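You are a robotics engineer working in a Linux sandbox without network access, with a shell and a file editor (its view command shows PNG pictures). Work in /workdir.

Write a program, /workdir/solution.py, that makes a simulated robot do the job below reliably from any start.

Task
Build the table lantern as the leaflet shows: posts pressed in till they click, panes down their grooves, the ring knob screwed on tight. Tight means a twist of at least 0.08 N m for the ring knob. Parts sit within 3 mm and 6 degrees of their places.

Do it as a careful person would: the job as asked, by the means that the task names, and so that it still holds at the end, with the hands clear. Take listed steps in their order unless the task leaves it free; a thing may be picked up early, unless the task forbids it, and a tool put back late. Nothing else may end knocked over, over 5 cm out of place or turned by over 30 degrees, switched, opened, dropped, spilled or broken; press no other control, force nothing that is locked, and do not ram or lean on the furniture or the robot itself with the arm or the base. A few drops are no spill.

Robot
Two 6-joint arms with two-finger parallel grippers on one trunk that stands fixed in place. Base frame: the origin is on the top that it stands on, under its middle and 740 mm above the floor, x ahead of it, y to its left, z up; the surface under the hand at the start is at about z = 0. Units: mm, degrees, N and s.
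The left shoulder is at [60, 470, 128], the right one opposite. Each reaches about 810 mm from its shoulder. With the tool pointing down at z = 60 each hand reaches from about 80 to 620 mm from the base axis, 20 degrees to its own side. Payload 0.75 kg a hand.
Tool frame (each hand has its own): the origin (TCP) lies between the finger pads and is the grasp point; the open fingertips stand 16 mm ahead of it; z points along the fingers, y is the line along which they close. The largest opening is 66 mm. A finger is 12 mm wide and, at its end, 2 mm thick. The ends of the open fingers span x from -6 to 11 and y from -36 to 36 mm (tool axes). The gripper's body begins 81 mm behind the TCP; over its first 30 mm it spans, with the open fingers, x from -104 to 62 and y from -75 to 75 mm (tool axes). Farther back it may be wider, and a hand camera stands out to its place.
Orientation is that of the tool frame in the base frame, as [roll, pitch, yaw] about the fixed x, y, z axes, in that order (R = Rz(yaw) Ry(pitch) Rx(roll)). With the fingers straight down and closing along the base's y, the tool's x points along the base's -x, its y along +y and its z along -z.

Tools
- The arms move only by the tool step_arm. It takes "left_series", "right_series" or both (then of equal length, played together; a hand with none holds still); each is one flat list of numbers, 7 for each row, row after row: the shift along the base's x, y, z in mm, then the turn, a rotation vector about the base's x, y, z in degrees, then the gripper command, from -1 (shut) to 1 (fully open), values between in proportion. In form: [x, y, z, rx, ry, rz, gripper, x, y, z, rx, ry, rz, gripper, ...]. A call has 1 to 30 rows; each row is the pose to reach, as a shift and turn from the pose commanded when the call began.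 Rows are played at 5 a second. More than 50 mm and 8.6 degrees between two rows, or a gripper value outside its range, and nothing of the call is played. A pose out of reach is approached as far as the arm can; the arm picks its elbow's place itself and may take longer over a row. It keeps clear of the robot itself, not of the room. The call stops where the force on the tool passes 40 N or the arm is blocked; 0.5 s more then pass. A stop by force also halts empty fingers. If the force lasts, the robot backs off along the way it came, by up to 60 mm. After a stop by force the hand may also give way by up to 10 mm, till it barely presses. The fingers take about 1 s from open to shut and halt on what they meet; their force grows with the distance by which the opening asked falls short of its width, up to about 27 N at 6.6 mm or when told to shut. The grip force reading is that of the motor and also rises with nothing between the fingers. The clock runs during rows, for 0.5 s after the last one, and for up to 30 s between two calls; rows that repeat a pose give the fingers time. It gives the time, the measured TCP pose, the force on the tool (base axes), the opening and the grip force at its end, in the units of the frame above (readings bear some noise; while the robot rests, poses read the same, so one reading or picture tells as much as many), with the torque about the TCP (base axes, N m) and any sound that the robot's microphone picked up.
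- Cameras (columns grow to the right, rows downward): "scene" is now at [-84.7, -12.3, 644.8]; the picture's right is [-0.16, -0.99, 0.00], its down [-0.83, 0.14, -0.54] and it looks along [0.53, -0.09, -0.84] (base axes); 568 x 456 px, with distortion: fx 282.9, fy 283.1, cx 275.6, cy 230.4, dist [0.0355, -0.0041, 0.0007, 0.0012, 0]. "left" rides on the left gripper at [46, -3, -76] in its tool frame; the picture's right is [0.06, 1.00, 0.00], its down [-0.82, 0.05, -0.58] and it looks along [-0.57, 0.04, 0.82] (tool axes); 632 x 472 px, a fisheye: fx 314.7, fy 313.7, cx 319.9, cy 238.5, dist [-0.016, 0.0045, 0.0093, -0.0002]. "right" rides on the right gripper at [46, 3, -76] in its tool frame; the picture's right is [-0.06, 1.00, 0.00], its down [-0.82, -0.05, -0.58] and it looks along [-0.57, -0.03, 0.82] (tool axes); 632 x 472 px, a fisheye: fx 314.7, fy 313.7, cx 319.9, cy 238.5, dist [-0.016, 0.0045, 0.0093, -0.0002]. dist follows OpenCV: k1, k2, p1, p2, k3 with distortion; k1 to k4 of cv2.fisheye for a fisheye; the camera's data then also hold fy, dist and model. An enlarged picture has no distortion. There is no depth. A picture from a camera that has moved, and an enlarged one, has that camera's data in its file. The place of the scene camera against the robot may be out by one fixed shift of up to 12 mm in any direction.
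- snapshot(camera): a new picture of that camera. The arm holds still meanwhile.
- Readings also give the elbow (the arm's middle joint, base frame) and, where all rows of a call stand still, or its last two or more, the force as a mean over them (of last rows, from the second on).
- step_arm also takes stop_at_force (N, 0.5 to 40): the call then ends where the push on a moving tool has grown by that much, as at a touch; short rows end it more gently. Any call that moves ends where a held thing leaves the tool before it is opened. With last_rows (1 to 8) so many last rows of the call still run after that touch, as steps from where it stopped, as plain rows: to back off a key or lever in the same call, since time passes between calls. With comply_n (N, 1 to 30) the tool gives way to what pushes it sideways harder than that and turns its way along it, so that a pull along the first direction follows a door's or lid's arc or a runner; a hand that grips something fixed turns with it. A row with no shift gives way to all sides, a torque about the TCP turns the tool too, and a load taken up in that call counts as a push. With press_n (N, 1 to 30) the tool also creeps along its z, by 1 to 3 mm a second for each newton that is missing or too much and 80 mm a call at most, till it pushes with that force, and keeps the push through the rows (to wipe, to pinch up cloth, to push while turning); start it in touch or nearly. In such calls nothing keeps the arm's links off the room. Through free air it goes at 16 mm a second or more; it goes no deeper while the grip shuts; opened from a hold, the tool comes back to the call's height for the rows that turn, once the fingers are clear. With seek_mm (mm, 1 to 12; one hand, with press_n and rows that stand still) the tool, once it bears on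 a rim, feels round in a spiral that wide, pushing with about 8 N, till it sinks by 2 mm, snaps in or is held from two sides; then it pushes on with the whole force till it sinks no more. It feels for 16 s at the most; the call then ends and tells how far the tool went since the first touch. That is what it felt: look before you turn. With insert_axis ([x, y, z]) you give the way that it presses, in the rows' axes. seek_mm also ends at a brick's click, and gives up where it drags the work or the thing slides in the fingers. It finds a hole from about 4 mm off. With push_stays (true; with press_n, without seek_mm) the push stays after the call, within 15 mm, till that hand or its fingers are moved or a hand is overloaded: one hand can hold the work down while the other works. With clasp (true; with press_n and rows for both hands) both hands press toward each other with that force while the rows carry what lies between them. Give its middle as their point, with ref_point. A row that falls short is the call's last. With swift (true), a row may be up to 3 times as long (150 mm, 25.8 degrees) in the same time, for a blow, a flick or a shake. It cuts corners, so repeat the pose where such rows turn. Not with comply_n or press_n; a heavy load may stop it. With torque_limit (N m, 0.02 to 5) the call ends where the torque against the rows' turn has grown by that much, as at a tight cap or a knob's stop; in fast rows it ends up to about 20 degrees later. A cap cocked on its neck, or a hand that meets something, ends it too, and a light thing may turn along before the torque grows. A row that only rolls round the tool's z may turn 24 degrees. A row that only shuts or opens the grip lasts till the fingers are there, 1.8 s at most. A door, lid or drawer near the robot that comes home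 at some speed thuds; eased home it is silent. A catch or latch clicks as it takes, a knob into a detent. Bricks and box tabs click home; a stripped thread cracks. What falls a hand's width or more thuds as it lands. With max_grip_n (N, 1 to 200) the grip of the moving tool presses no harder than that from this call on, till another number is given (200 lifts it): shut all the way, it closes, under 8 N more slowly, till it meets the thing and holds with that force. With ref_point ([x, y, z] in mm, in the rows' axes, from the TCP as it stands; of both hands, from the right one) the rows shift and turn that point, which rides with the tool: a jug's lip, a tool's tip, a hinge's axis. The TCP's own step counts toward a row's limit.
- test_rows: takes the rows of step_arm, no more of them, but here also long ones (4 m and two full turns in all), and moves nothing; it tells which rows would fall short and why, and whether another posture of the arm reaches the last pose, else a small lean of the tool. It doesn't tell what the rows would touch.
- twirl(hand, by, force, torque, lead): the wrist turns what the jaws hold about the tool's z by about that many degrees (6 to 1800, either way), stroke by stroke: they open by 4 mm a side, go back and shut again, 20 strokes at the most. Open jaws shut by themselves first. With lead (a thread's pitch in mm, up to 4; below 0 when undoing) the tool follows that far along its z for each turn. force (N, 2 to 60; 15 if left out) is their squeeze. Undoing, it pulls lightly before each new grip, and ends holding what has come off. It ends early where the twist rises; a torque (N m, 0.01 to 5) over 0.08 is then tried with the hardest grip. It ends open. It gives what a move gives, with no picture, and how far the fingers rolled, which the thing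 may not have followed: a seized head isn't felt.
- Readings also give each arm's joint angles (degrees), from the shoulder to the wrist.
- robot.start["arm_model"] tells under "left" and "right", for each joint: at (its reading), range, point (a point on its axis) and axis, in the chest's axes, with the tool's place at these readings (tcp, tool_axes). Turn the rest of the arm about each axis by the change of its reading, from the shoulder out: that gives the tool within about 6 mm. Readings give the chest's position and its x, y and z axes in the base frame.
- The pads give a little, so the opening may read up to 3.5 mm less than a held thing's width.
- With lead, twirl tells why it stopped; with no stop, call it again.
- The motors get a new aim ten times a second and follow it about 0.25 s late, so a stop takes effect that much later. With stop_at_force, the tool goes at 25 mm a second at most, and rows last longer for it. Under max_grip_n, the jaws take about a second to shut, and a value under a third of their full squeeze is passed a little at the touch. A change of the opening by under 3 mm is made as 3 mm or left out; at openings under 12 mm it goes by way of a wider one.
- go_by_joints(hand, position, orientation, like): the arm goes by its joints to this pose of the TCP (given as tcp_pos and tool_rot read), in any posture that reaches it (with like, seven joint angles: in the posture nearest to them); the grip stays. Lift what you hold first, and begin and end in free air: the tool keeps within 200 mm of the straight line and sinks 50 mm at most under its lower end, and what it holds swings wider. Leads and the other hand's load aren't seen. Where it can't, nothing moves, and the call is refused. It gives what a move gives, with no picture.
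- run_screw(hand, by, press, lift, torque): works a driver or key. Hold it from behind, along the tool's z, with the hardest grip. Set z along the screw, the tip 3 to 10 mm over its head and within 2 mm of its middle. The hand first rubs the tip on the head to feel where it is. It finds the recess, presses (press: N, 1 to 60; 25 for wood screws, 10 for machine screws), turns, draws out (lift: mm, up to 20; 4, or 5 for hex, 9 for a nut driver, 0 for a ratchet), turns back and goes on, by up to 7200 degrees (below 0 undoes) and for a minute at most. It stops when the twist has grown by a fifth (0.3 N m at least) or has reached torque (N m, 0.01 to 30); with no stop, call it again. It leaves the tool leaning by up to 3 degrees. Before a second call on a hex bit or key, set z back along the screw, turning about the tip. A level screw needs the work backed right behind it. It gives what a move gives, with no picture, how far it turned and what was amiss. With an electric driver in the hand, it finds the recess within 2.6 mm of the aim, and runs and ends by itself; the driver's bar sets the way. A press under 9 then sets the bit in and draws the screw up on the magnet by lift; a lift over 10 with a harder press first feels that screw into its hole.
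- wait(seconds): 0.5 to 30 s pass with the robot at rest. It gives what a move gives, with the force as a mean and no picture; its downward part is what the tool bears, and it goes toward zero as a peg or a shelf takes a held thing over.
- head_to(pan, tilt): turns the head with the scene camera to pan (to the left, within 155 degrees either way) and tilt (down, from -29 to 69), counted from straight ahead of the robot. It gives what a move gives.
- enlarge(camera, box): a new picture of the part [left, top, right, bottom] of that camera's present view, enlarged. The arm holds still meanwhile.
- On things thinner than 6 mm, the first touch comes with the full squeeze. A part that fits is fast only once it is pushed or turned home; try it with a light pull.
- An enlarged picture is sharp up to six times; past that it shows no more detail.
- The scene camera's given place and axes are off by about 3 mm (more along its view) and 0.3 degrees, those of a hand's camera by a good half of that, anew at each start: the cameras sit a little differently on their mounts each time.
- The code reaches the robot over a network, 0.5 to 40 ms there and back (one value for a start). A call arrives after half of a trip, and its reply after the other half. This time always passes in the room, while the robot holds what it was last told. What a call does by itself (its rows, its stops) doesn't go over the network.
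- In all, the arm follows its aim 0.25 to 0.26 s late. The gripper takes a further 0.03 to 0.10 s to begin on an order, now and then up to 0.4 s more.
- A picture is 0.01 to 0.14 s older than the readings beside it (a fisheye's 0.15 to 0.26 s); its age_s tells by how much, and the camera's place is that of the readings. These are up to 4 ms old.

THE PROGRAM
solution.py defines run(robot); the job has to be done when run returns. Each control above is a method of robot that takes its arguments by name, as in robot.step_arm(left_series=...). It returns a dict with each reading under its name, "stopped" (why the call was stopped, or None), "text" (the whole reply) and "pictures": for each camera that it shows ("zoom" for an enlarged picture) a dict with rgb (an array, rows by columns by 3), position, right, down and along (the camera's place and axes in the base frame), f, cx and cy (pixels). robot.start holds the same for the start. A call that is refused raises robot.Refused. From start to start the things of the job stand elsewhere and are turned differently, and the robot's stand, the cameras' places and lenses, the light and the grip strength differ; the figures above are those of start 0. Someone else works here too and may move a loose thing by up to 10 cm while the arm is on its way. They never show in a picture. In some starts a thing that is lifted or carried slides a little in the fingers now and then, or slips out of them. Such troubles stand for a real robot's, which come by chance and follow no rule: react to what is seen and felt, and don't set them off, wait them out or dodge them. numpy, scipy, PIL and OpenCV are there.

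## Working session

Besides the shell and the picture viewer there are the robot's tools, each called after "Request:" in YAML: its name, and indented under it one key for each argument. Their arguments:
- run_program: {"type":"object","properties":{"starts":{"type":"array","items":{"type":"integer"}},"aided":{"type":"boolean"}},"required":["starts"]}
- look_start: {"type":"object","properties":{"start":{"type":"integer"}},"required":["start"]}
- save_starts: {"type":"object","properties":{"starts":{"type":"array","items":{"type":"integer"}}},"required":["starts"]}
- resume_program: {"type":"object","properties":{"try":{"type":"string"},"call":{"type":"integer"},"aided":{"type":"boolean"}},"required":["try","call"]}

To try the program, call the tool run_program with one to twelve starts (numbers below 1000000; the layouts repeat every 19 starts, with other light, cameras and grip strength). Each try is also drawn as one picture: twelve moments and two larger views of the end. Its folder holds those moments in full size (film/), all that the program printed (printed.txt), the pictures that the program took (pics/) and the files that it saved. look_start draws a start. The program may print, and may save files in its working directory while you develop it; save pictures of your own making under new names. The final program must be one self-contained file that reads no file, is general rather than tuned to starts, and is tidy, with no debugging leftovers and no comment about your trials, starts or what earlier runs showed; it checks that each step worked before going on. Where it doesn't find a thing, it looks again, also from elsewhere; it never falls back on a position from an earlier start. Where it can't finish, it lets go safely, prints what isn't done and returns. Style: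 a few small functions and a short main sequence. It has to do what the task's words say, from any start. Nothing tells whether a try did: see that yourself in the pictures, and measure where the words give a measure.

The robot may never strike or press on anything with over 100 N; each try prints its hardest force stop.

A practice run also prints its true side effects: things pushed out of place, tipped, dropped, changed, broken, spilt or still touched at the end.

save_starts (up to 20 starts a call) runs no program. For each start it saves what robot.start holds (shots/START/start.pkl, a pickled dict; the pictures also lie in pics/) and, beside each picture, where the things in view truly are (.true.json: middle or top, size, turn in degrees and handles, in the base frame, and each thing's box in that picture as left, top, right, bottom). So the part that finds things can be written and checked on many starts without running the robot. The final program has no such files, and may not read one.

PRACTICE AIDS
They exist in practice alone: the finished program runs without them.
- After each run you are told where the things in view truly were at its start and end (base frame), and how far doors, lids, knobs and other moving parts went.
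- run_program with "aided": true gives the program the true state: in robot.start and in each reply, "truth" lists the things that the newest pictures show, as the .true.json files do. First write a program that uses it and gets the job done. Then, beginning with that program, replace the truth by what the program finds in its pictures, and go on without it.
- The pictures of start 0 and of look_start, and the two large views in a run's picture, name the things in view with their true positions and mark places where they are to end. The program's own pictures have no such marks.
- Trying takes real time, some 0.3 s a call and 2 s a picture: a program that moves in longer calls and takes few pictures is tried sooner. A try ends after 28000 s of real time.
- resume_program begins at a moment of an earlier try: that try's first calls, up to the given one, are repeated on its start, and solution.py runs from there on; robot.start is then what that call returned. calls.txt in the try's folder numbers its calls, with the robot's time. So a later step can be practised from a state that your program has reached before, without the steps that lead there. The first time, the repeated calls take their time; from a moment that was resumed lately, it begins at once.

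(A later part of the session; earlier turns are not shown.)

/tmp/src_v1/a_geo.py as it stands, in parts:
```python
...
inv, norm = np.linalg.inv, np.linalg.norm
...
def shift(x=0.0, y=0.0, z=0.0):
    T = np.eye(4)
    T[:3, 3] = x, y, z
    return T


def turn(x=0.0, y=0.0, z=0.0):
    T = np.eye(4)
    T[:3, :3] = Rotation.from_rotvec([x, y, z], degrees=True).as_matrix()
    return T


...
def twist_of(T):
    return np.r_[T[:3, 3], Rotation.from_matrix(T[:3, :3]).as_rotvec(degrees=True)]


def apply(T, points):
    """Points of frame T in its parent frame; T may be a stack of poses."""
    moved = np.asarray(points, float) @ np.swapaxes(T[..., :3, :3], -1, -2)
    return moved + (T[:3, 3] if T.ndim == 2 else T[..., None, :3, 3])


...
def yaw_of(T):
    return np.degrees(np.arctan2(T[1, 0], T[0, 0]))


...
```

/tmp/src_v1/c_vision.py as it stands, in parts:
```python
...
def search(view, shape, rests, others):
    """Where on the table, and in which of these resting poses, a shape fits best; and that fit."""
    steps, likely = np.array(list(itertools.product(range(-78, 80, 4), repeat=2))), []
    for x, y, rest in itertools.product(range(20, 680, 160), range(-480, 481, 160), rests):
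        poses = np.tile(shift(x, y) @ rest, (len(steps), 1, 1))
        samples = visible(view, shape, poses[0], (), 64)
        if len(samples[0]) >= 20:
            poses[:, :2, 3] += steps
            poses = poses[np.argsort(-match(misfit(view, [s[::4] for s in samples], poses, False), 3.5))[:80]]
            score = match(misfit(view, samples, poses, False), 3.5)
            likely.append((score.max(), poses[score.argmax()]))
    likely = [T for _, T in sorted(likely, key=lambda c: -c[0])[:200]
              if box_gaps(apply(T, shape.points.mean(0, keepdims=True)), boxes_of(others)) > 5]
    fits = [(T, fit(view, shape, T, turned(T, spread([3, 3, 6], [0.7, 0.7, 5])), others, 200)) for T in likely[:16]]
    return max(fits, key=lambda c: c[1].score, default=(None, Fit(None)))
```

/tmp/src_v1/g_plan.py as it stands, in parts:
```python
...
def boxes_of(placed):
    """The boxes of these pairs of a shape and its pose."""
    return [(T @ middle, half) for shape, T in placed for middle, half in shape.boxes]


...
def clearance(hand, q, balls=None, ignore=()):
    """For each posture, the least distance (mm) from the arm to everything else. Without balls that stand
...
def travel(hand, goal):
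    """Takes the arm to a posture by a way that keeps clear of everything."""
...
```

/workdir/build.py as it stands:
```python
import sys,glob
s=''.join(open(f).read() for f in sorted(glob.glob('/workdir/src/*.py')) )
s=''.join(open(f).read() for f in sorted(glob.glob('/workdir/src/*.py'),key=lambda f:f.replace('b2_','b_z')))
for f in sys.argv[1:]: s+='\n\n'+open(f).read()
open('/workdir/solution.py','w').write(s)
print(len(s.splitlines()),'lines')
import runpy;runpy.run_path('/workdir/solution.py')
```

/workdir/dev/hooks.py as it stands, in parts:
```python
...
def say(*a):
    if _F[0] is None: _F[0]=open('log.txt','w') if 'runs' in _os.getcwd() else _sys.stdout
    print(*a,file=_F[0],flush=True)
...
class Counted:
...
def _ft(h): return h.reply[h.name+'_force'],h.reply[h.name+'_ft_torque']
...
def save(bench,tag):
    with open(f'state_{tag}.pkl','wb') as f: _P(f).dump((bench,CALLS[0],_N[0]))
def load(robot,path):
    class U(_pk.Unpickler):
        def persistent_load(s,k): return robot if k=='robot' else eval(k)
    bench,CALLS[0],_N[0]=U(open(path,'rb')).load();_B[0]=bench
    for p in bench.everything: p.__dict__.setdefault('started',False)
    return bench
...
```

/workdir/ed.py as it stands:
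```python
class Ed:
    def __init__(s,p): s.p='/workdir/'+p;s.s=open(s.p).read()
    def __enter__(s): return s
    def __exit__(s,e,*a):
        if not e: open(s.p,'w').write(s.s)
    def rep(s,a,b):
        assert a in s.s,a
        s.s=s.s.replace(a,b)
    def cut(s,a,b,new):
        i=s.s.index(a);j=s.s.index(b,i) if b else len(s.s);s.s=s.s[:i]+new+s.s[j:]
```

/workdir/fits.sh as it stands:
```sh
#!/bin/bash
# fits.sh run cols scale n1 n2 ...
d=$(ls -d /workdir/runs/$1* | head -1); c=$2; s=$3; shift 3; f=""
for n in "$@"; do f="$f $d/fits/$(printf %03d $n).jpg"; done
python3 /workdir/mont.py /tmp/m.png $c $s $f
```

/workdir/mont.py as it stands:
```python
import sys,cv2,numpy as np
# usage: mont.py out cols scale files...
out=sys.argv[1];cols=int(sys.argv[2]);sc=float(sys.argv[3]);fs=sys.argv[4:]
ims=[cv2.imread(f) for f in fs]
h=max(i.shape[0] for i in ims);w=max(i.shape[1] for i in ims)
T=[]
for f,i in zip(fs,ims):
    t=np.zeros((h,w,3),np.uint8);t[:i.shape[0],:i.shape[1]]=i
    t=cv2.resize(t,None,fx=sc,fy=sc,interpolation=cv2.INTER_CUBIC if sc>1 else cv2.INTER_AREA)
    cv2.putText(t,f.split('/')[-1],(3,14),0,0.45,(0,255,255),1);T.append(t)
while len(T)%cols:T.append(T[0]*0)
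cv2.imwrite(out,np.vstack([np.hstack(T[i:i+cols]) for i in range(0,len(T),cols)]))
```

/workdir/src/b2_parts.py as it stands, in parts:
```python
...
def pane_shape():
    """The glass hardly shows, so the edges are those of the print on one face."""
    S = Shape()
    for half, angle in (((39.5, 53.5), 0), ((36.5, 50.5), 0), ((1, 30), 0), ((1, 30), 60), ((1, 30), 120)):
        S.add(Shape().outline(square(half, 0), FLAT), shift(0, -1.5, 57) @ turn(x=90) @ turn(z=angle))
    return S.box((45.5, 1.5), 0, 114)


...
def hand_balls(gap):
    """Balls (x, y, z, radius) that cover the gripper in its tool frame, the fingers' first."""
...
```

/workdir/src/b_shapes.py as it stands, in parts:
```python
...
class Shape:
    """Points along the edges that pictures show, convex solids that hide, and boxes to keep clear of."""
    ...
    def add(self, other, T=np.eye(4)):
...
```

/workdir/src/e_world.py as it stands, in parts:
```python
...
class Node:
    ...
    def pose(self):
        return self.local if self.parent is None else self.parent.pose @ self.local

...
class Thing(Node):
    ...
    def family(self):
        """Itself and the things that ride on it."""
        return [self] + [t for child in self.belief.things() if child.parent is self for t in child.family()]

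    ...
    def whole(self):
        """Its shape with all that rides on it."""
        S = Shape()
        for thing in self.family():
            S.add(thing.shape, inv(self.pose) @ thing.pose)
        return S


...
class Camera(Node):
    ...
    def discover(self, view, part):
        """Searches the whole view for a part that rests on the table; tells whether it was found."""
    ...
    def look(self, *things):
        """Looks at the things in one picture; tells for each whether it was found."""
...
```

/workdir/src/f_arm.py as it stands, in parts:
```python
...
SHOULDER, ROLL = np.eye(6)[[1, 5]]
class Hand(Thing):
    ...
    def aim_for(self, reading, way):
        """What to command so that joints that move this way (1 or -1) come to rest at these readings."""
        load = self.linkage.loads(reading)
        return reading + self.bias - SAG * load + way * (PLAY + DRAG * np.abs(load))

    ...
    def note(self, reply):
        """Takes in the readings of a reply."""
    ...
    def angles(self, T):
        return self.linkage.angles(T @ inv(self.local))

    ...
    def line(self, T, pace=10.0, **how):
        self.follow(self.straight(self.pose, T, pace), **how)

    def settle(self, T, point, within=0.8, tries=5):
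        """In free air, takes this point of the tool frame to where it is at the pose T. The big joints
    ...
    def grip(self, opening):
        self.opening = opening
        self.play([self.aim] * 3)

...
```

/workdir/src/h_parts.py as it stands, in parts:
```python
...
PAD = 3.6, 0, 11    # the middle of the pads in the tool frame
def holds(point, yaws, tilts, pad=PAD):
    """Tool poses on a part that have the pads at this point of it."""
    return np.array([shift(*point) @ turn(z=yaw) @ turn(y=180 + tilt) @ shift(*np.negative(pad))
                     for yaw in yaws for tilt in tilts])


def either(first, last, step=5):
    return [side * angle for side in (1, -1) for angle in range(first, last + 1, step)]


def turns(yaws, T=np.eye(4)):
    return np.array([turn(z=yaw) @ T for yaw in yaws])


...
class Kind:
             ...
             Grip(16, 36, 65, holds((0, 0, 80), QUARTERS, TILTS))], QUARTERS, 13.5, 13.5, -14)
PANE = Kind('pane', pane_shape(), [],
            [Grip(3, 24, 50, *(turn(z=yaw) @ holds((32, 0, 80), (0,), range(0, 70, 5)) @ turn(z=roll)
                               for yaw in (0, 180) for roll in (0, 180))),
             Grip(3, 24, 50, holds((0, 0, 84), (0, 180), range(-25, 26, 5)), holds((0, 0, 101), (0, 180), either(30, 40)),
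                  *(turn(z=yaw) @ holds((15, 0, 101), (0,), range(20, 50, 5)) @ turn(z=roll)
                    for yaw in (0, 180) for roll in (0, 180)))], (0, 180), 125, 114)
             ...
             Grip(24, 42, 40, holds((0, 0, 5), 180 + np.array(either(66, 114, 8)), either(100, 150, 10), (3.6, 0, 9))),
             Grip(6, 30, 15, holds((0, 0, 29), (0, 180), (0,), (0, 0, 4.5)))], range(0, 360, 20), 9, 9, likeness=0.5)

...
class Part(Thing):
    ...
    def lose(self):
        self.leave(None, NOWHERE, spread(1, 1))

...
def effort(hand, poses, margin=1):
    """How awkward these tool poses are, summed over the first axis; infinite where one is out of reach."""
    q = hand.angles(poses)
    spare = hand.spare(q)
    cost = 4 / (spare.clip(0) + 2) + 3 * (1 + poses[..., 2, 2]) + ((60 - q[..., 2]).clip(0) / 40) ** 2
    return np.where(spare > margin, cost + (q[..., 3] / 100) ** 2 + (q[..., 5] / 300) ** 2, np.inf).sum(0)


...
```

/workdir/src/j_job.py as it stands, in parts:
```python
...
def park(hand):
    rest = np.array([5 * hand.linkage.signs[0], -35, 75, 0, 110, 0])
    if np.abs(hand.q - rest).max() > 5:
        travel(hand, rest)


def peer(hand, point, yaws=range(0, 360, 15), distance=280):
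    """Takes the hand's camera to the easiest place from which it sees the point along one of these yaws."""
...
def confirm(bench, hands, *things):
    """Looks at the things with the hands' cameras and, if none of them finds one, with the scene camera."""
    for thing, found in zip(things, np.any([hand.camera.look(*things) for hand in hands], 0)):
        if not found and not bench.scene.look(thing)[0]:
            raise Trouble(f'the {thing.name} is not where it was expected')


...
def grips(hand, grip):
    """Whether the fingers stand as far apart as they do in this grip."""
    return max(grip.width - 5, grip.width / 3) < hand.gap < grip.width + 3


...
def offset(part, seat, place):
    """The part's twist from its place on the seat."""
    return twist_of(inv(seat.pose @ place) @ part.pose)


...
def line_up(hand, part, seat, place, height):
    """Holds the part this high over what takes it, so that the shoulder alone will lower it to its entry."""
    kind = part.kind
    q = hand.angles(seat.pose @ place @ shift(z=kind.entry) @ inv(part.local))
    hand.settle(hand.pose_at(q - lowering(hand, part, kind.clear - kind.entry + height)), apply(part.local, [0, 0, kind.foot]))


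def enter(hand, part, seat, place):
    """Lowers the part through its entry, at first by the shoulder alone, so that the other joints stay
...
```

View /tmp/m.png

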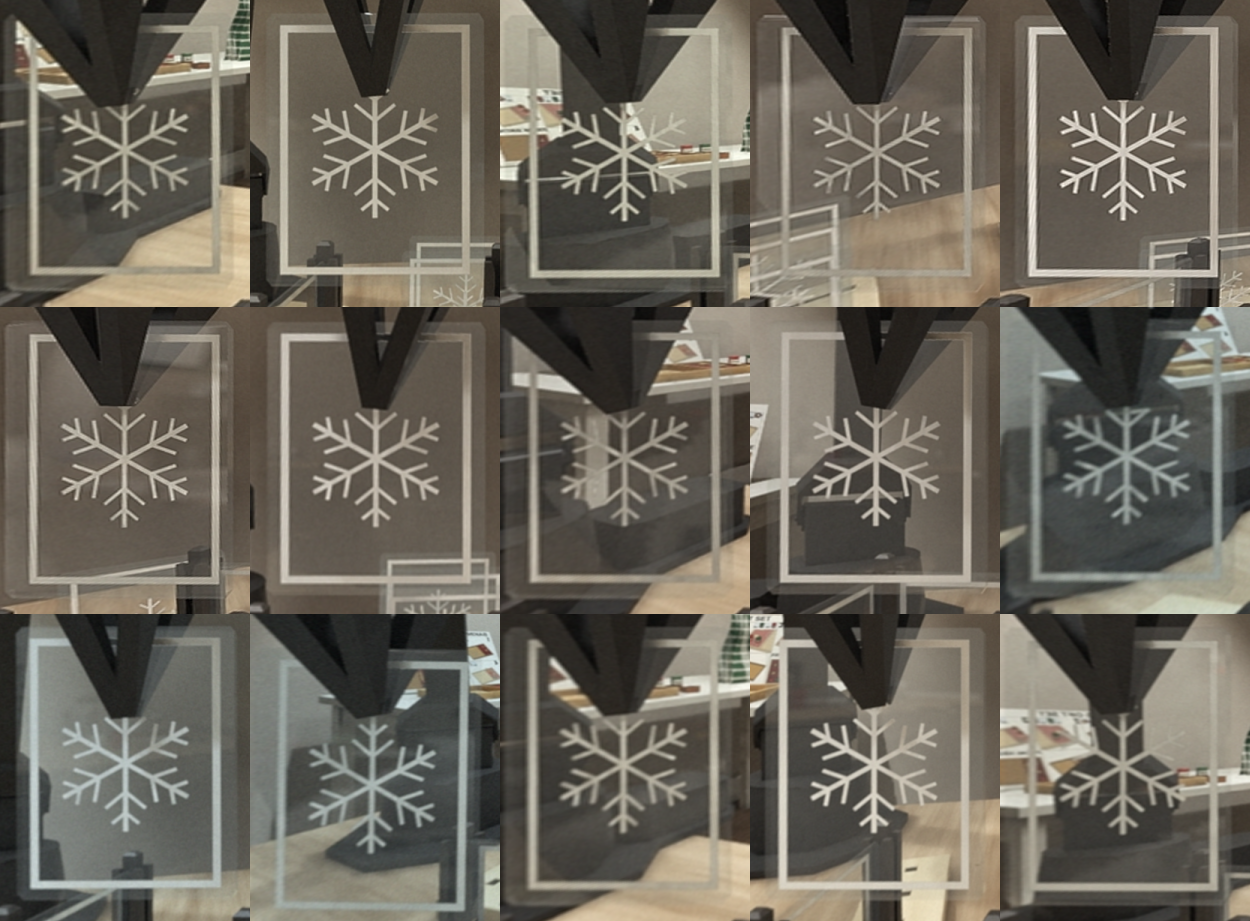

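```bash
cd /workdir && export OMP_NUM_THREADS=1 OPENBLAS_NUM_THREADS=1 && python3 - <<'E'
from ed import Ed
with Ed('src/b2_parts.py') as e:
    e.rep('''"""The glass hardly shows, so the edges are those of the print on one face."""''','''"""The glass hardly shows, so the edges are those of its print."""''')
    e.rep("((39.5, 53.5), 0), ((36.5, 50.5), 0)","((39.5, 52), 0), ((36.3, 48.9), 0)")
    e.rep("shift(0, -1.5, 57) @ turn(x=90)","shift(z=57) @ turn(x=90)")
with Ed('src/e_world.py') as e:
    e.rep('''        """Its shape with all that rides on it."""
        S = Shape()
        for thing in self.family():
            S.add(thing.shape, inv(self.pose) @ thing.pose)
''','''        """Its shape with all that rides on it, but for what is transparent."""
        S = Shape()
        for thing in self.family():
            if thing is self or thing.shape.solids:
                S.add(thing.shape, inv(self.pose) @ thing.pose)
''')
with Ed('src/h_parts.py') as e:
    e.rep("PANE = Kind('pane', pane_shape(), [],","PANE = Kind('pane', pane_shape(), turns(range(0, 180, 4), shift(0, 57, 1.5) @ turn(x=90)),")
    e.rep("holds((0, 0, 29), (0, 180), (0,), (0, 0, 4.5))","holds((0, 0, 27.8), (0, 180), (0,), (0, 0, 4.5))")
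with Ed('src/j_job.py') as e:
    e.rep("max(grip.width - 5, grip.width / 3) <","max(grip.width - 5, 1) <")
E
cat > dev/x7.py <<'E'
def tr(robot,name):
    return [(t['centre'],t['yaw'],t['tilt']) for t in robot.truth or [] if name in t['name']]
def snap(robot,tag,cams=('scene',)):
    for c in cams: cv2.imwrite(f'{tag}_{c}.jpg',robot.snapshot(camera=c)['pictures'][c]['rgb'][:,:,::-1])
def run(robot):
  robot=Counted(robot)
  try:
    b=load(robot,'/workdir/runs/028_start1/state_08p_c250.pkl');hand=b.left;part=hand.load;seat=b.base;place=turn(z=180)@shift(0,50,24)
    part.shape=PANE.shape
    above=seat.pose@place@shift(z=125)
    travel(hand, hand.angles(above @ inv(part.local)) - 3 * SHOULDER)
    peer(hand.other, apply(above, [0, 0, 10]), yaw_of(above) + np.array(either(45, 135, 15)))
    confirm(b,[hand,hand.other],seat,part)
    for relax in (0,1,0,1,0,1):
        hand.line(seat.pose @ place @ shift(z=140) @ inv(part.local), 5)
        line_up(hand,part,seat,place,5)
        if relax: hand.relax()
        for k in range(4):
            hand.note(robot.wait(seconds=0.7));say('  relax',relax,offset(part,seat,place),(hand.joints.reading*100).round()%100,(hand.aim-hand.aim_for(hand.joints.reading,0))*100)
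    confirm(b,[hand,hand.other],seat,part)
    for dy in (0,1.5,-1.5,2.5,-2.5,3.5,-3.5):
        hand.line(seat.pose @ place @ shift(z=135) @ inv(part.local), 5)
        line_up(hand,part,seat,place@shift(y=dy),4);hand.relax()
        say(' dy',dy,offset(part,seat,place));enter(hand,part,seat,place@shift(y=dy));say(' ->',offset(part,seat,place))
    hand.line(seat.pose @ place @ shift(z=150) @ inv(part.local), 5)
    park(hand.other)
    save(b,'x_c%d'%CALLS[0])
  except Exception: say(_tb.format_exc())
E
python3 build.py dev/hooks.py dev/x7.py
```

```text
1774 lines
```

Request:
resume_program:
  try: "028_start1"
  call: 250
  aided: true

```text
start 1: the program ran to its end; ended at 667 s after 95 calls; force stops 0; side effects: ln pane2 is still touched; picture: runs/029_start1/film.png
truly, at the start (base frame, mm): cast lantern base middle [218.0, 14.0, 17.0], turned -43.0 degrees; snowflake pane middle [320.0, 331.0, 64.0], turned -7.0 degrees; snowflake pane middle [314.0, 282.0, 64.0], turned -7.0 degrees; snowflake pane middle [307.0, 232.0, 64.0], turned -7.0 degrees; snowflake pane middle [301.0, 183.0, 64.0], turned -7.0 degrees; beeswax candle middle [422.0, -267.0, 35.0], turned 101.0 degrees; top frame middle [245.0, -374.0, 6.0], turned 4.0 degrees; lantern roof middle [253.0, -183.0, 38.0], turned -93.0 degrees; corner post middle [165.0, 371.0, 76.0], turned -113.0 degrees; corner post middle [146.0, 325.0, 76.0], turned -113.0 degrees; corner post middle [127.0, 279.0, 76.0], turned -113.0 degrees; corner post middle [107.0, 233.0, 76.0], turned -113.0 degrees; ring knob middle [107.0, -148.0, 8.0], turned 148.0 degrees; pane board middle [310.0, 255.0, 13.0], turned -97.0 degrees; lantern leaflet middle [520.0, 34.0, 133.0], turned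 -86.0 degrees; post board middle [136.0, 302.0, 11.0], turned -113.0 degrees
truly, at the end (base frame, mm): cast lantern base middle [251.0, 48.0, 17.0], turned -11.0 degrees; snowflake pane middle [202.0, 58.0, 81.0], turned -101.0 degrees; snowflake pane middle [242.0, 0.0, 81.0], turned -11.0 degrees; snowflake pane middle [303.0, 39.0, 232.0], turned -101.0 degrees; snowflake pane middle [301.0, 183.0, 64.0], turned -7.0 degrees; beeswax candle middle [251.0, 48.0, 59.0], turned 179.0 degrees; top frame middle [245.0, -374.0, 6.0], turned 4.0 degrees; lantern roof middle [253.0, -183.0, 38.0], turned -93.0 degrees; corner post middle [310.0, 88.0, 79.0], turned -101.0 degrees; corner post middle [193.0, 9.0, 79.0], turned -101.0 degrees; corner post middle [291.0, -10.0, 79.0], turned -101.0 degrees; corner post middle [211.0, 107.0, 79.0], turned -101.0 degrees; ring knob middle [107.0, -148.0, 8.0], turned 148.0 degrees; lantern leaflet middle [520.0, 34.0, 133.0], turned -86.0 degrees; pane board middle [310.0, 255.0, 13.0], turned -97.0 degrees; post board middle [136.0, 303.0, 11.0], turned -113.0 degrees
```

```bash
cd /workdir && cat runs/029_start1/log.txt | tr -s ' ' | cut -c1-170
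```

```text
 peer right [ 31. 24.7 68.8 39.7 89.3 -94.9]
 [000 c253] left>base 0.72/0.72 n975 d[-1.3 -0.7 0.1 0. 0.1 0. ] chi1 sd[0.4 0.5 0.9 0.2 0.2 0.2]
 [--- c253] left>pane hidden
 [001 c254] right>base 0.71/0.71 n1146 d[-0.6 -0.7 -1.1 -0. 0.2 -0.1] chi1 sd[0.7 0.8 0.9 0.2 0.3 0.2]
 [002 c254] right>pane 0.66/0.67 n290 d[ 0.7 -0.9 0.4 -0. -0.3 0.1] chi2 sd[0.9 0.9 0.4 0.4 0.4 0.4]
 hover [ -1. -0.7 130.6 1. -1.2 0.1] q [-59.7 25.1 50.9 -3.3 98.5 40.2]
 relax 0 [ -1.2 -0.7 130.7 1. -1.3 0.1] [70. 16. 88. 57. 30. 61.] [ 31. -81.1 65.4 -7.3 -37. 30.5]
 relax 0 [ -1.3 -0.7 130.7 1. -1.3 0.1] [71. 14. 91. 57. 29. 61.] [ 30.6 -78.7 61.9 -7.5 -36.1 30.2]
 relax 0 [ -1.5 -0.6 130.8 1. -1.2 0.1] [72. 12. 92. 58. 31. 62.] [ 28.7 -76.9 61. -7.9 -37.7 29.3]
 relax 0 [ -1.3 -0.7 130.9 1. -1.3 0.2] [71. 12. 90. 57. 30. 56.] [ 30.4 -77.4 63.3 -7.4 -36.4 35.2]
 hover [ -0.3 0.4 129.9 1.5 -1.5 0.3] q [-59.8 24.6 51.9 -3.1 97.5 40.1]
 relax 1 [ -0.7 0.9 129.9 1.6 -1.4 0.3] [59. 66. 86. 95. 29. 48.] [ 1.6 2.8 -2.9 -16.9 2.9 -0.4]
 relax 1 [ -0.7 0.8 129.9 1.6 -1.4 0.3] [58. 64. 89. 95. 27. 47.] [ 2.5 4.8 -5.9 -16.8 4.3 0. ]
 relax 1 [ -0.7 0.8 129.9 1.6 -1.4 0.3] [58. 64. 89. 95. 27. 47.] [ 2.5 4.8 -5.9 -16.8 4.3 0. ]
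 relax 1 [ -0.7 0.8 129.9 1.6 -1.4 0.3] [58. 64. 89. 95. 27. 47.] [ 2.5 4.8 -5.9 -16.8 4.3 0. ]
 hover [ -0.9 -0.5 130.2 1. -1.2 0. ] q [-59.7 25.2 50.9 -3.3 98.6 40.3]
 relax 0 [ -1. -0.5 130.2 1. -1.2 0. ] [68. 20. 91. 59. 31. 70.] [ 31.8 -88.7 71. -5.9 -37.3 25.8]
 relax 0 [ -1.2 -0.5 130.3 1. -1.2 0. ] [69. 17. 92. 60. 34. 71.] [ 30.8 -86.5 69.5 -6.1 -39.4 25.3]
 relax 0 [ -1.2 -0.5 130.4 1. -1.2 0. ] [71. 14. 96. 57. 31. 71.] [ 29.2 -82.7 65.5 -3.4 -36.7 24.9]
 relax 0 [ -1.3 -0.5 130.5 1. -1.2 0. ] [72. 10. 0. 57. 28. 72.] [ 27.8 -79.3 61.4 -3.7 -34. 24.2]
 hover [ -0.5 -1.1 130.4 1.3 -1.2 -0.2] q [-59.9 24.9 51.3 -3.1 98.2 40.4]
 relax 1 [ -0.9 -1.8 130.4 1.2 -1.2 -0.3] [46. 87. 40. 76. 9. 80.] [ 1.3 7.1 -11.2 4. -4.4 -4.2]
 relax 1 [ -0.7 -1.7 130.6 1.2 -1.2 -0.3] [45. 87. 37. 76. 8. 80.] [ 1.8 7.5 -8.5 4.1 -4. -3.8]
 relax 1 [ -0.7 -1.8 130.7 1.2 -1.2 -0.3] [47. 88. 32. 71. 12. 81.] [-0.1 5.7 -3.4 8.9 -7.7 -4.4]
 relax 1 [ -0.6 -1.8 130.8 1.2 -1.3 -0.3] [48. 87. 32. 69. 10. 81.] [-1.2 7.1 -3.8 11.8 -6. -4.5]
 hover [ -0. -0.7 130.6 1. -1.4 0.1] q [-59.7 25. 51.1 -3.4 98.3 40.2]
 relax 0 [ -0.3 -0.7 130.7 1. -1.5 0.2] [68. 99. 15. 48. 8. 54.] [ 30. -78.5 61. 4.5 -25.3 37.2]
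 relax 0 [ -0.5 -0.7 130.8 1. -1.4 0.2] [69. 97. 16. 49. 10. 55.] [ 29. -76.3 59.5 4.3 -27.4 36.7]
 relax 0 [ -0.7 -0.4 130.8 1.1 -1.5 0.2] [73. 96. 18. 49. 8. 57.] [ 25.8 -75.2 57.8 3.5 -24.9 35. ]
 relax 0 [ -0.8 -0.4 130.9 1.1 -1.4 0.2] [73. 94. 18. 49. 9. 57.] [ 25.3 -73.8 57.5 3.4 -26.1 34.8]
 hover [ 0. -0.1 130.1 1.4 -1.5 0. ] q [-59.8 24.7 51.7 -3.2 97.8 40.3]
 relax 1 [ -0.9 -0.2 130.2 1.4 -1.3 -0.1] [53. 71. 69. 88. 68. 75.] [ 3.6 6.4 -7.6 -15.2 -8.9 -9.6]
 relax 1 [ -0.7 -0.2 130.3 1.4 -1.3 -0.1] [52. 72. 67. 87. 68. 74.] [ 4.1 6.2 -5.7 -15.1 -8.3 -9.3]
 relax 1 [ -0.7 -0.2 130.5 1.5 -1.3 -0.1] [52. 70. 66. 87. 68. 74.] [ 4. 7.4 -4.2 -15. -8.8 -9.2]
 relax 1 [ -0.7 0.2 130.6 1.5 -1.4 -0.1] [55. 70. 65. 89. 64. 75.] [ 1.6 8.2 -3.5 -16.3 -4. -10.2]
 [003 c296] left>base 0.71/0.71 n991 d[-1. -0.6 0.3 0.1 0. -0. ] chi1 sd[0.4 0.5 0.9 0.2 0.2 0.2]
 [--- c296] left>pane hidden
 [004 c297] right>base 0.70/0.69 n1260 d[ 0.2 -0.3 0.1 0. 0.1 -0.2] chi2 sd[0.6 0.6 0.6 0.2 0.2 0.2]
 [005 c297] right>pane 0.73/0.73 n368 d[-1. -1.5 0.1 -0.1 -0.1 -0.2] chi3 sd[0.7 0.7 0.3 0.4 0.4 0.4]
 hover [ 0.1 -0.8 129.3 1.3 -1.2 0.2] q [-60. 25. 51.3 -3. 98. 40.1]
 dy 0 [ -0.8 -0.5 129.4 1.4 -1.1 0.2]
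 enter True [ 0.6 -1. 105.4 -0.1 -0. 0.1] [2.6, -3.5, 1.6] [0.1, 0.03, 0.06]
 -> [ 0.6 -1. 105.4 -0.1 -0. 0.1]
 hover [ 0.6 -0.1 131.4 1.6 -1.8 -0.1] q [-59.7 24.8 51.3 -3.2 97.7 40.6]
 dy 1.5 [ 1.1 1.5 131.1 1.6 -1.9 -0.1]
 enter True [ 0.7 -1.5 104.2 -0.4 0.1 -0.1] [1.4, -3.2, 0.3] [0.05, 0.12, 0.03]
 -> [ 0.7 -0. 104.2 -0.4 0.1 -0.1]
 hover [ -0.9 -0.1 129.2 0.9 -1. 0.1] q [-59.8 25.2 51. -3.2 98.6 40.2]
 dy -1.5 [ -1.6 -1. 127.8 0.9 -0.8 0.3]
 enter True [ -0.7 -0.2 103.9 -0.2 0.1 0.4] [1.7, -4.6, 2.0] [0.03, -0.03, 0.05]
 -> [ -0.7 -1.7 103.9 -0.2 0.1 0.4]
 hover [ -0.2 -1. 128.6 1.2 -1.3 -0. ] q [-59.6 25.2 51.1 -3.2 98.1 40.6]
 dy 2.5 [ -1.4 1.4 128.7 1.1 -1.1 -0. ]
 enter False [ 0.4 0.8 115.3 0.8 -0.7 0.1] [1.1, -2.9, 7.4] [0.39, 0.06, 0.04]
 -> [ 0.4 3.3 115.3 0.8 -0.7 0.1]
 hover [ -1.3 -0.7 130.9 1.5 -1.2 -0. ] q [-60.2 24. 52.6 -2.8 97.6 40.1]
 dy -2.5 [ 0.8 -1.5 131.2 1.9 -1.6 -0.1]
 enter True [ 1.6 2. 104.8 0.2 0. 0.1] [1.3, -3.8, 1.4] [0.05, 0.03, 0.01]
 -> [ 1.6 -0.5 104.8 0.2 0. 0.1]
 hover [ 2.6 1.1 129.2 1.5 -1.7 -0.1] q [-59.6 25.7 50.3 -3.2 97.9 40.7]
 dy 3.5 [ 3.6 5.5 129.5 1.7 -1.9 -0.1]
 enter False [ 4.2 2. 114.4 1. -1.4 0.1] [1.4, -4.4, 4.8] [-0.19, 0.05, 0.02]
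 -> [ 4.2 5.5 114.4 1. -1.4 0.1]
 hover [ -0.8 -0.6 130.5 1.3 -1.2 -0. ] q [-60.2 24.2 52.4 -3. 97.8 40. ]
 dy -3.5 [ -0.8 -4. 130.6 1.3 -1.2 -0. ]
 enter True [ 0.8 2.6 105.6 -0. -0.2 0.2] [2.7, -4.0, 0.6] [0.05, -0.01, -0.01]
 -> [ 0.8 -0.9 105.6 -0. -0.2 0.2]
```

```bash
cd /workdir && export OMP_NUM_THREADS=1 OPENBLAS_NUM_THREADS=1 && ls runs/029_start1/*.pkl && cat > dev/x8.py <<'E'
def tr(robot,name):
    return [(t['centre'],t['yaw'],t['tilt']) for t in robot.truth or [] if name in t['name']]
def snap(robot,tag,cams=('scene',)):
    for c in cams: cv2.imwrite(f'{tag}_{c}.jpg',robot.snapshot(camera=c)['pictures'][c]['rgb'][:,:,::-1])
def run(robot):
  robot=Counted(robot)
  try:
    import glob
    b=load(robot,glob.glob('/workdir/runs/029_start1/state_x_*')[0]);hand=b.left;part=hand.load
    T=shift(400,480,4)@turn(z=90)@turn(x=-25)
    travel(hand,hand.angles(shift(z=30)@T@inv(part.local)));hand.settle(shift(z=30)@T@inv(part.local),PAD);hand.line(T@inv(part.local),4,free=False)
    hand.grip(66);part.lose();hand.line(hand.pose@shift(z=-70),10)
    peer(hand,np.array([345,480,0]),distance=260)
    view=hand.camera.view(np.array([*itertools.product((220,480),(350,600),(0,))]))
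    say(hand.camera.discover(view,part),twist_of(part.pose),apply(part.pose,[0,0,57]),tr(robot,'pane'))
    hand.camera.look(part)
    save(b,'x_c%d'%CALLS[0])
  except Exception: say(_tb.format_exc())
E
python3 build.py dev/hooks.py dev/x8.py; tail -1 runs/029_start1/calls.txt
```

```text
runs/029_start1/state_x_c345.pkl
1764 lines
345 667.3 s step_arm
```

Request:
resume_program:
  try: "029_start1"
  call: 345
  aided: true

```text
start 1: the program ran to its end; ended at 688 s after 9 calls; force stops 0; side effects: none; picture: runs/030_start1/film.png
truly, at the start (base frame, mm): cast lantern base middle [218.0, 14.0, 17.0], turned -43.0 degrees; snowflake pane middle [320.0, 331.0, 64.0], turned -7.0 degrees; snowflake pane middle [314.0, 282.0, 64.0], turned -7.0 degrees; snowflake pane middle [307.0, 232.0, 64.0], turned -7.0 degrees; snowflake pane middle [301.0, 183.0, 64.0], turned -7.0 degrees; beeswax candle middle [422.0, -267.0, 35.0], turned 101.0 degrees; top frame middle [245.0, -374.0, 6.0], turned 4.0 degrees; lantern roof middle [253.0, -183.0, 38.0], turned -93.0 degrees; corner post middle [165.0, 371.0, 76.0], turned -113.0 degrees; corner post middle [146.0, 325.0, 76.0], turned -113.0 degrees; corner post middle [127.0, 279.0, 76.0], turned -113.0 degrees; corner post middle [107.0, 233.0, 76.0], turned -113.0 degrees; ring knob middle [107.0, -148.0, 8.0], turned 148.0 degrees; pane board middle [310.0, 255.0, 13.0], turned -97.0 degrees; lantern leaflet middle [520.0, 34.0, 133.0], turned -86.0 degrees; post board middle [136.0, 302.0, 11.0], turned -113.0 degrees
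truly, at the end (base frame, mm): cast lantern base middle [251.0, 48.0, 17.0], turned -11.0 degrees; snowflake pane middle [202.0, 58.0, 81.0], turned -101.0 degrees; snowflake pane middle [242.0, 0.0, 81.0], turned -11.0 degrees; snowflake pane middle [364.0, 476.0, 2.0], turned 89.0 degrees; snowflake pane middle [301.0, 183.0, 64.0], turned -7.0 degrees; beeswax candle middle [251.0, 48.0, 59.0], turned 179.0 degrees; top frame middle [245.0, -374.0, 6.0], turned 4.0 degrees; lantern roof middle [253.0, -183.0, 38.0], turned -93.0 degrees; corner post middle [310.0, 88.0, 79.0], turned -101.0 degrees; corner post middle [193.0, 9.0, 79.0], turned -101.0 degrees; corner post middle [291.0, -10.0, 79.0], turned -101.0 degrees; corner post middle [211.0, 107.0, 79.0], turned -101.0 degrees; ring knob middle [107.0, -148.0, 8.0], turned 148.0 degrees; pane board middle [310.0, 255.0, 13.0], turned -97.0 degrees; post board middle [136.0, 303.0, 11.0], turned -113.0 degrees; lantern leaflet middle [520.0, 34.0, 133.0], turned -86.0 degrees
```

```bash
cd /workdir && cat runs/030_start1/log.txt | tr -s ' ' | cut -c1-220; ls runs/030_start1/*.pkl runs/030_start1/fits; ./fits.sh 030_start1 2 1 0 1
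```

```text
 peer left [-19.4 -11.7 120.6 0.1 71.2 -94.5]
 search best 0.00 None
False [ 0. 0. 5000. 0. 0. 0.] [ 0. 0. 5057.] [([202.0, 58.0, 81.0], -101.0, 0), ([242.0, 0.0, 81.0], -11.0, 0), ([364.0, 476.0, 2.0], 89.0, 90), ([301.0, 183.0, 64.0], -7.0, 2), ([310.0, 255.0, 13.0], -97.0, 0)]
runs/030_start1/state_x_c354.pklls: cannot access 'runs/030_start1/fits': No such file or directory
[ WARN:0@0.011] global loadsave.cpp:275 findDecoder imread_('/workdir/runs/030_start1/fits/000.jpg'): can't open/read file: check file path/integrity
[ WARN:0@0.011] global loadsave.cpp:275 findDecoder imread_('/workdir/runs/030_start1/fits/001.jpg'): can't open/read file: check file path/integrity
Traceback (most recent call last):
  File "/workdir/mont.py", line 5, in <module>
    h=max(i.shape[0] for i in ims);w=max(i.shape[1] for i in ims)
  File "/workdir/mont.py", line 5, in <genexpr>
    h=max(i.shape[0] for i in ims);w=max(i.shape[1] for i in ims)
          ^^^^^^^
AttributeError: 'NoneType' object has no attribute 'shape'
```

View /tmp/m.png

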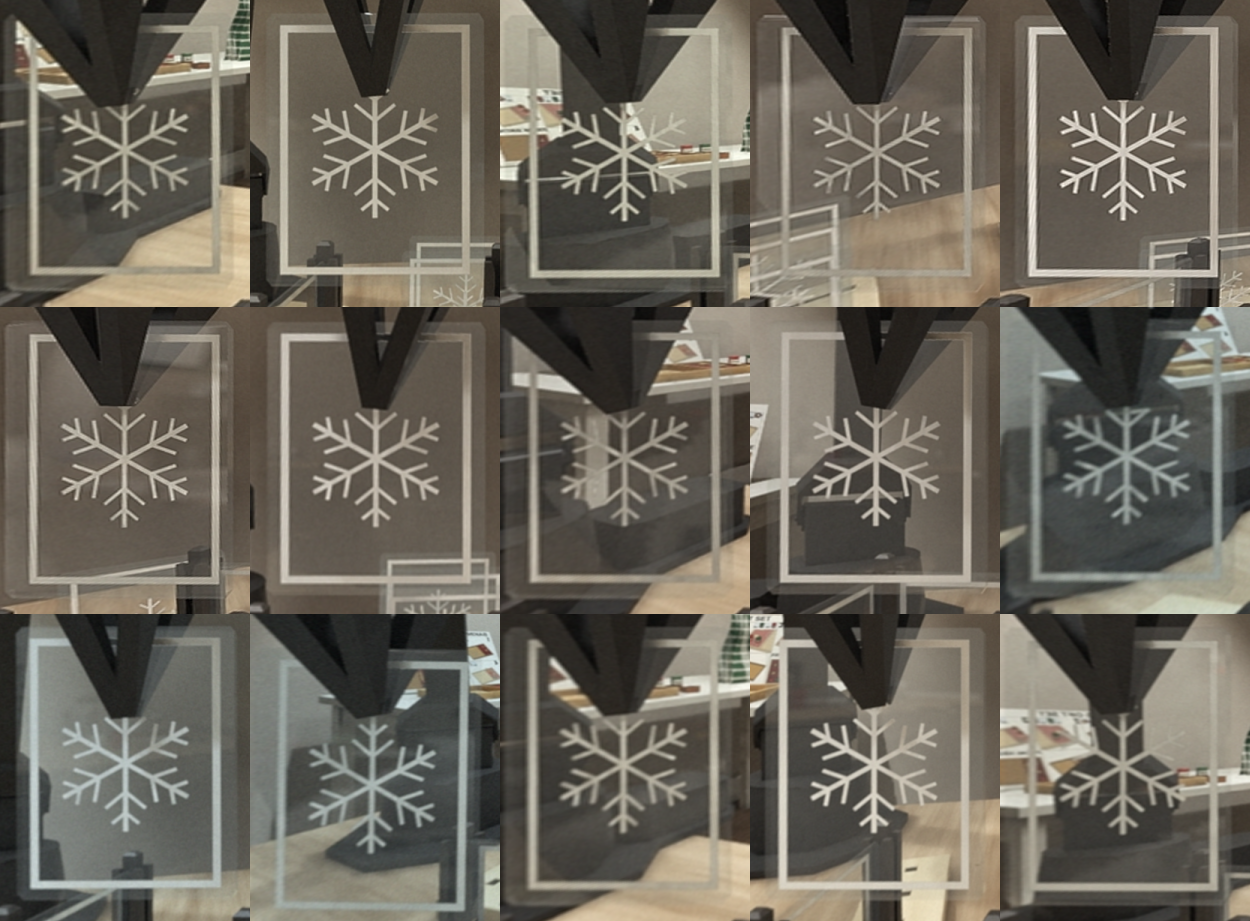

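```bash
cd /workdir && ls runs/030_start1/pics | tail -4; python3 mont.py /tmp/m.png 1 1.3 $(ls runs/030_start1/pics/*zoom.png | tail -1)
```

```text
397_zoom.json
397_zoom.png
```

View /tmp/m.png

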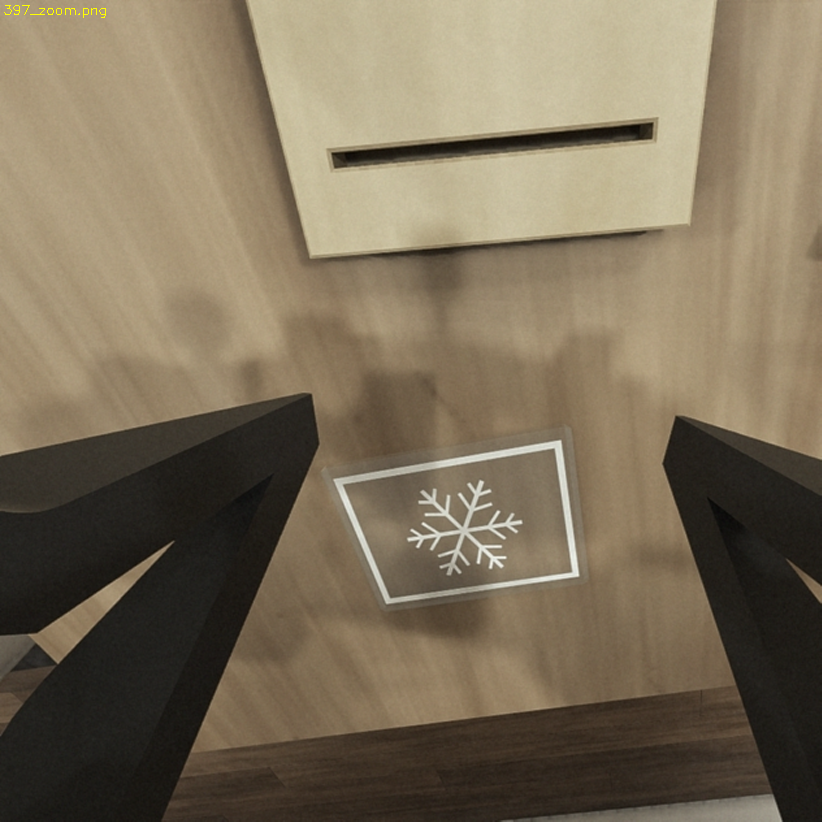

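```bash
cd /workdir && export OMP_NUM_THREADS=1 OPENBLAS_NUM_THREADS=1 && python3 - <<'E'
from ed import Ed
with Ed('src/c_vision.py') as e:
    e.rep("boxes_of(others)) > 5]","boxes_of(others)) > 1]")
E
cat > dev/x9.py <<'E'
def tr(robot,name):
    return [(t['centre'],t['yaw'],t['tilt']) for t in robot.truth or [] if name in t['name'] and t['centre'][1]>380]
def snap(robot,tag,cams=('left',)):
    for c in cams: cv2.imwrite(f'{tag}_{c}.jpg',robot.snapshot(camera=c)['pictures'][c]['rgb'][:,:,::-1])
    say(tag,tr(robot,'pane'))
def run(robot):
  robot=Counted(robot)
  try:
    import glob
    b=load(robot,glob.glob('/workdir/runs/030_start1/state_x_*')[0]);hand=b.left;part=[p for p in b.panes if p.pose[2,3]>1000][0]
    view=hand.camera.view(np.array([*itertools.product((220,480),(350,600),(0,))]))
    say(hand.camera.discover(view,part),twist_of(part.pose),apply(part.pose,[0,0,57]),tr(robot,'pane'))
    hand.camera.look(part)
    for trial in range(2):
        # corner frames: z up (pane y), x toward the centre
        C=[shift(z=57)@turn(x=-90)@turn(z=a)@shift(45.5*s,57)@turn(z=-90-45*s) for a in (0,180) for s in (1,-1)]
        poses=np.array([part.pose@c@shift(24,0,-1.5)@turn(z=y)@turn(y=180)@shift(-(8.6 if y else -1.3),0,-15.7) for c in C for y in (0,180)])
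        cost=effort(hand,poses[None]);cost=cost+1e3*(clearance(hand,hand.angles(shift(z=10)@poses),hand_balls(66),[part])<3);say(cost)
        i=np.argmin(cost+100*(np.arange(8)%2!=trial));T=poses[i];hold=inv(part.pose)@T
        hand.opening=66;travel(hand,hand.angles(shift(z=50)@T));hand.camera.look(part)
        T=part.pose@hold;hand.line(shift(z=8)@T);hand.settle(shift(z=8)@T,PAD);hand.camera.look(part);T=part.pose@hold
        hand.line(shift(z=-2)@T,3,free=False,hold=3);say('down',twist_of(inv(T)@hand.pose),_ft(hand));snap(robot,f'a{trial}')
        for k in range(2): hand.grip(0);say('gap',hand.gap,hand.reply['left_grip_force'])
        snap(robot,f'b{trial}')
        if hand.gap>10:
            for z in (10,25,50,80):
                hand.line(shift(z=z)@T,3);say('gap',hand.gap,_ft(hand));snap(robot,f'c{trial}_{z}')
            hand.line(T,3,free=False)
        hand.grip(66);hand.line(shift(z=60)@hand.pose)
        peer(hand,np.array([345,480,0]),distance=260)
        view=hand.camera.view(np.array([*itertools.product((220,480),(350,600),(0,))]))
        say(hand.camera.discover(view,part),apply(part.pose,[0,0,57]),tr(robot,'pane'))
  except Exception: say(_tb.format_exc())
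E
python3 build.py dev/hooks.py dev/x9.py
```

```text
1779 lines
```

Request:
resume_program:
  try: "030_start1"
  call: 354
  aided: true

```text
start 1: the program ran to its end; ended at 730 s after 28 calls; force stops 0; side effects: none; picture: runs/031_start1/film.png
truly, at the start (base frame, mm): cast lantern base middle [218.0, 14.0, 17.0], turned -43.0 degrees; snowflake pane middle [320.0, 331.0, 64.0], turned -7.0 degrees; snowflake pane middle [314.0, 282.0, 64.0], turned -7.0 degrees; snowflake pane middle [307.0, 232.0, 64.0], turned -7.0 degrees; snowflake pane middle [301.0, 183.0, 64.0], turned -7.0 degrees; beeswax candle middle [422.0, -267.0, 35.0], turned 101.0 degrees; top frame middle [245.0, -374.0, 6.0], turned 4.0 degrees; lantern roof middle [253.0, -183.0, 38.0], turned -93.0 degrees; corner post middle [165.0, 371.0, 76.0], turned -113.0 degrees; corner post middle [146.0, 325.0, 76.0], turned -113.0 degrees; corner post middle [127.0, 279.0, 76.0], turned -113.0 degrees; corner post middle [107.0, 233.0, 76.0], turned -113.0 degrees; ring knob middle [107.0, -148.0, 8.0], turned 148.0 degrees; pane board middle [310.0, 255.0, 13.0], turned -97.0 degrees; lantern leaflet middle [520.0, 34.0, 133.0], turned -86.0 degrees; post board middle [136.0, 302.0, 11.0], turned -113.0 degrees
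truly, at the end (base frame, mm): cast lantern base middle [251.0, 48.0, 17.0], turned -11.0 degrees; snowflake pane middle [202.0, 58.0, 81.0], turned -101.0 degrees; snowflake pane middle [242.0, 0.0, 81.0], turned -11.0 degrees; snowflake pane middle [324.0, 475.0, 2.0], turned 88.0 degrees; snowflake pane middle [301.0, 183.0, 64.0], turned -7.0 degrees; beeswax candle middle [251.0, 48.0, 59.0], turned 179.0 degrees; top frame middle [245.0, -374.0, 6.0], turned 4.0 degrees; lantern roof middle [253.0, -183.0, 38.0], turned -93.0 degrees; corner post middle [310.0, 88.0, 79.0], turned -101.0 degrees; corner post middle [193.0, 9.0, 79.0], turned -101.0 degrees; corner post middle [291.0, -10.0, 79.0], turned -101.0 degrees; corner post middle [211.0, 107.0, 79.0], turned -101.0 degrees; ring knob middle [107.0, -148.0, 8.0], turned 148.0 degrees; pane board middle [310.0, 255.0, 13.0], turned -97.0 degrees; post board middle [136.0, 303.0, 11.0], turned -113.0 degrees; lantern leaflet middle [520.0, 34.0, 133.0], turned -86.0 degrees
```

```bash
cd /workdir && cat runs/031_start1/log.txt | tr -s ' ' | cut -c1-220; cd runs/031_start1; python3 ../../mont.py /tmp/m.png 2 0.9 a0_left.jpg b0_left.jpg a1_left.jpg b1_left.jpg
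```

```text
 [000 c355] left>pane 0.87 n391 d[ 1.3 2.6 -2.2 0.1 -2.6 0.1] chi4 sd[0.8 0.9 0.4 0.3 0.6 0.3]
True [302.9 477.4 1.5 69.6 68.8 68.9] [359.9 476.8 1.5] [([364.0, 476.0, 2.0], 89.0, 90)]
 [001 c356] left>pane 0.79 n718 d[-0.6 1.2 -0.3 0.1 0. -0.1] chi2 sd[0.4 0.6 0.1 0.3 0.2 0.2]
[0.4 0.6 0.5 0.6 0.4 0.2 0.4 0.2]
 [002 c358] left>pane 0.80 n672 d[-1.3 1.7 0.5 -0. -0.1 -0.1] chi3 sd[0.3 0.4 0.2 0.3 0.2 0.3]
 [003 c360] left>pane 0.77 n629 d[ 0.2 0.5 -0. -0.2 -0. -0.1] chi1 sd[0.3 0.3 0.2 0.2 0.2 0.3]
down [ 0.3 -0.1 1.3 0. 0.1 -0.1] ([-0.6, -1.4, 8.2], [-0.15, 0.04, -0.09])
a0 [([364.0, 476.0, 2.0], 89.0, 90)]
gap 0.0 23.7
gap 0.0 23.5
b0 [([345.0, 490.0, 2.0], 91.0, 90)]
 peer left [-19. -12.1 120.5 0.1 71.7 -93.8]
 [004 c369] left>pane 0.88 n363 d[ 1.7 1.1 -1.5 0.1 -1.2 0.1] chi1 sd[0.8 0.9 0.3 0.3 0.6 0.3]
True [340.5 490.6 1.5] [([344.0, 491.0, 2.0], 91.0, 90)]
[0.7 0.9 0.7 1. 0.4 0.2 0.4 0.2]
 [005 c371] left>pane 0.81 n636 d[ 0.4 2.3 -0.4 0.1 0.1 -0.1] chi3 sd[0.3 0.4 0.2 0.3 0.2 0.3]
 [006 c373] left>pane 0.78 n623 d[-0.1 0.3 -0.2 -0. -0. -0.1] chi0 sd[0.2 0.3 0.2 0.3 0.2 0.3]
down [ 0.8 0.7 1.6 -0.1 -0. -0.1] ([-1.2, -0.3, 7.5], [-0.16, -0.08, -0.04])
a1 [([344.0, 491.0, 2.0], 91.0, 90)]
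gap 0.0 25.5
gap 0.0 26.4
b1 [([324.0, 475.0, 2.0], 88.0, 90)]
 peer left [-18.5 -12.8 121.1 -0.2 71.4 -93. ]
 [007 c382] left>pane 0.89 n393 d[ 1. 1.1 1.8 0.1 -3.7 0.1] chi1 sd[0.8 0.9 0.3 0.3 0.5 0.3]
True [319.7 475.4 1.5] [([324.0, 475.0, 2.0], 88.0, 90)]
```

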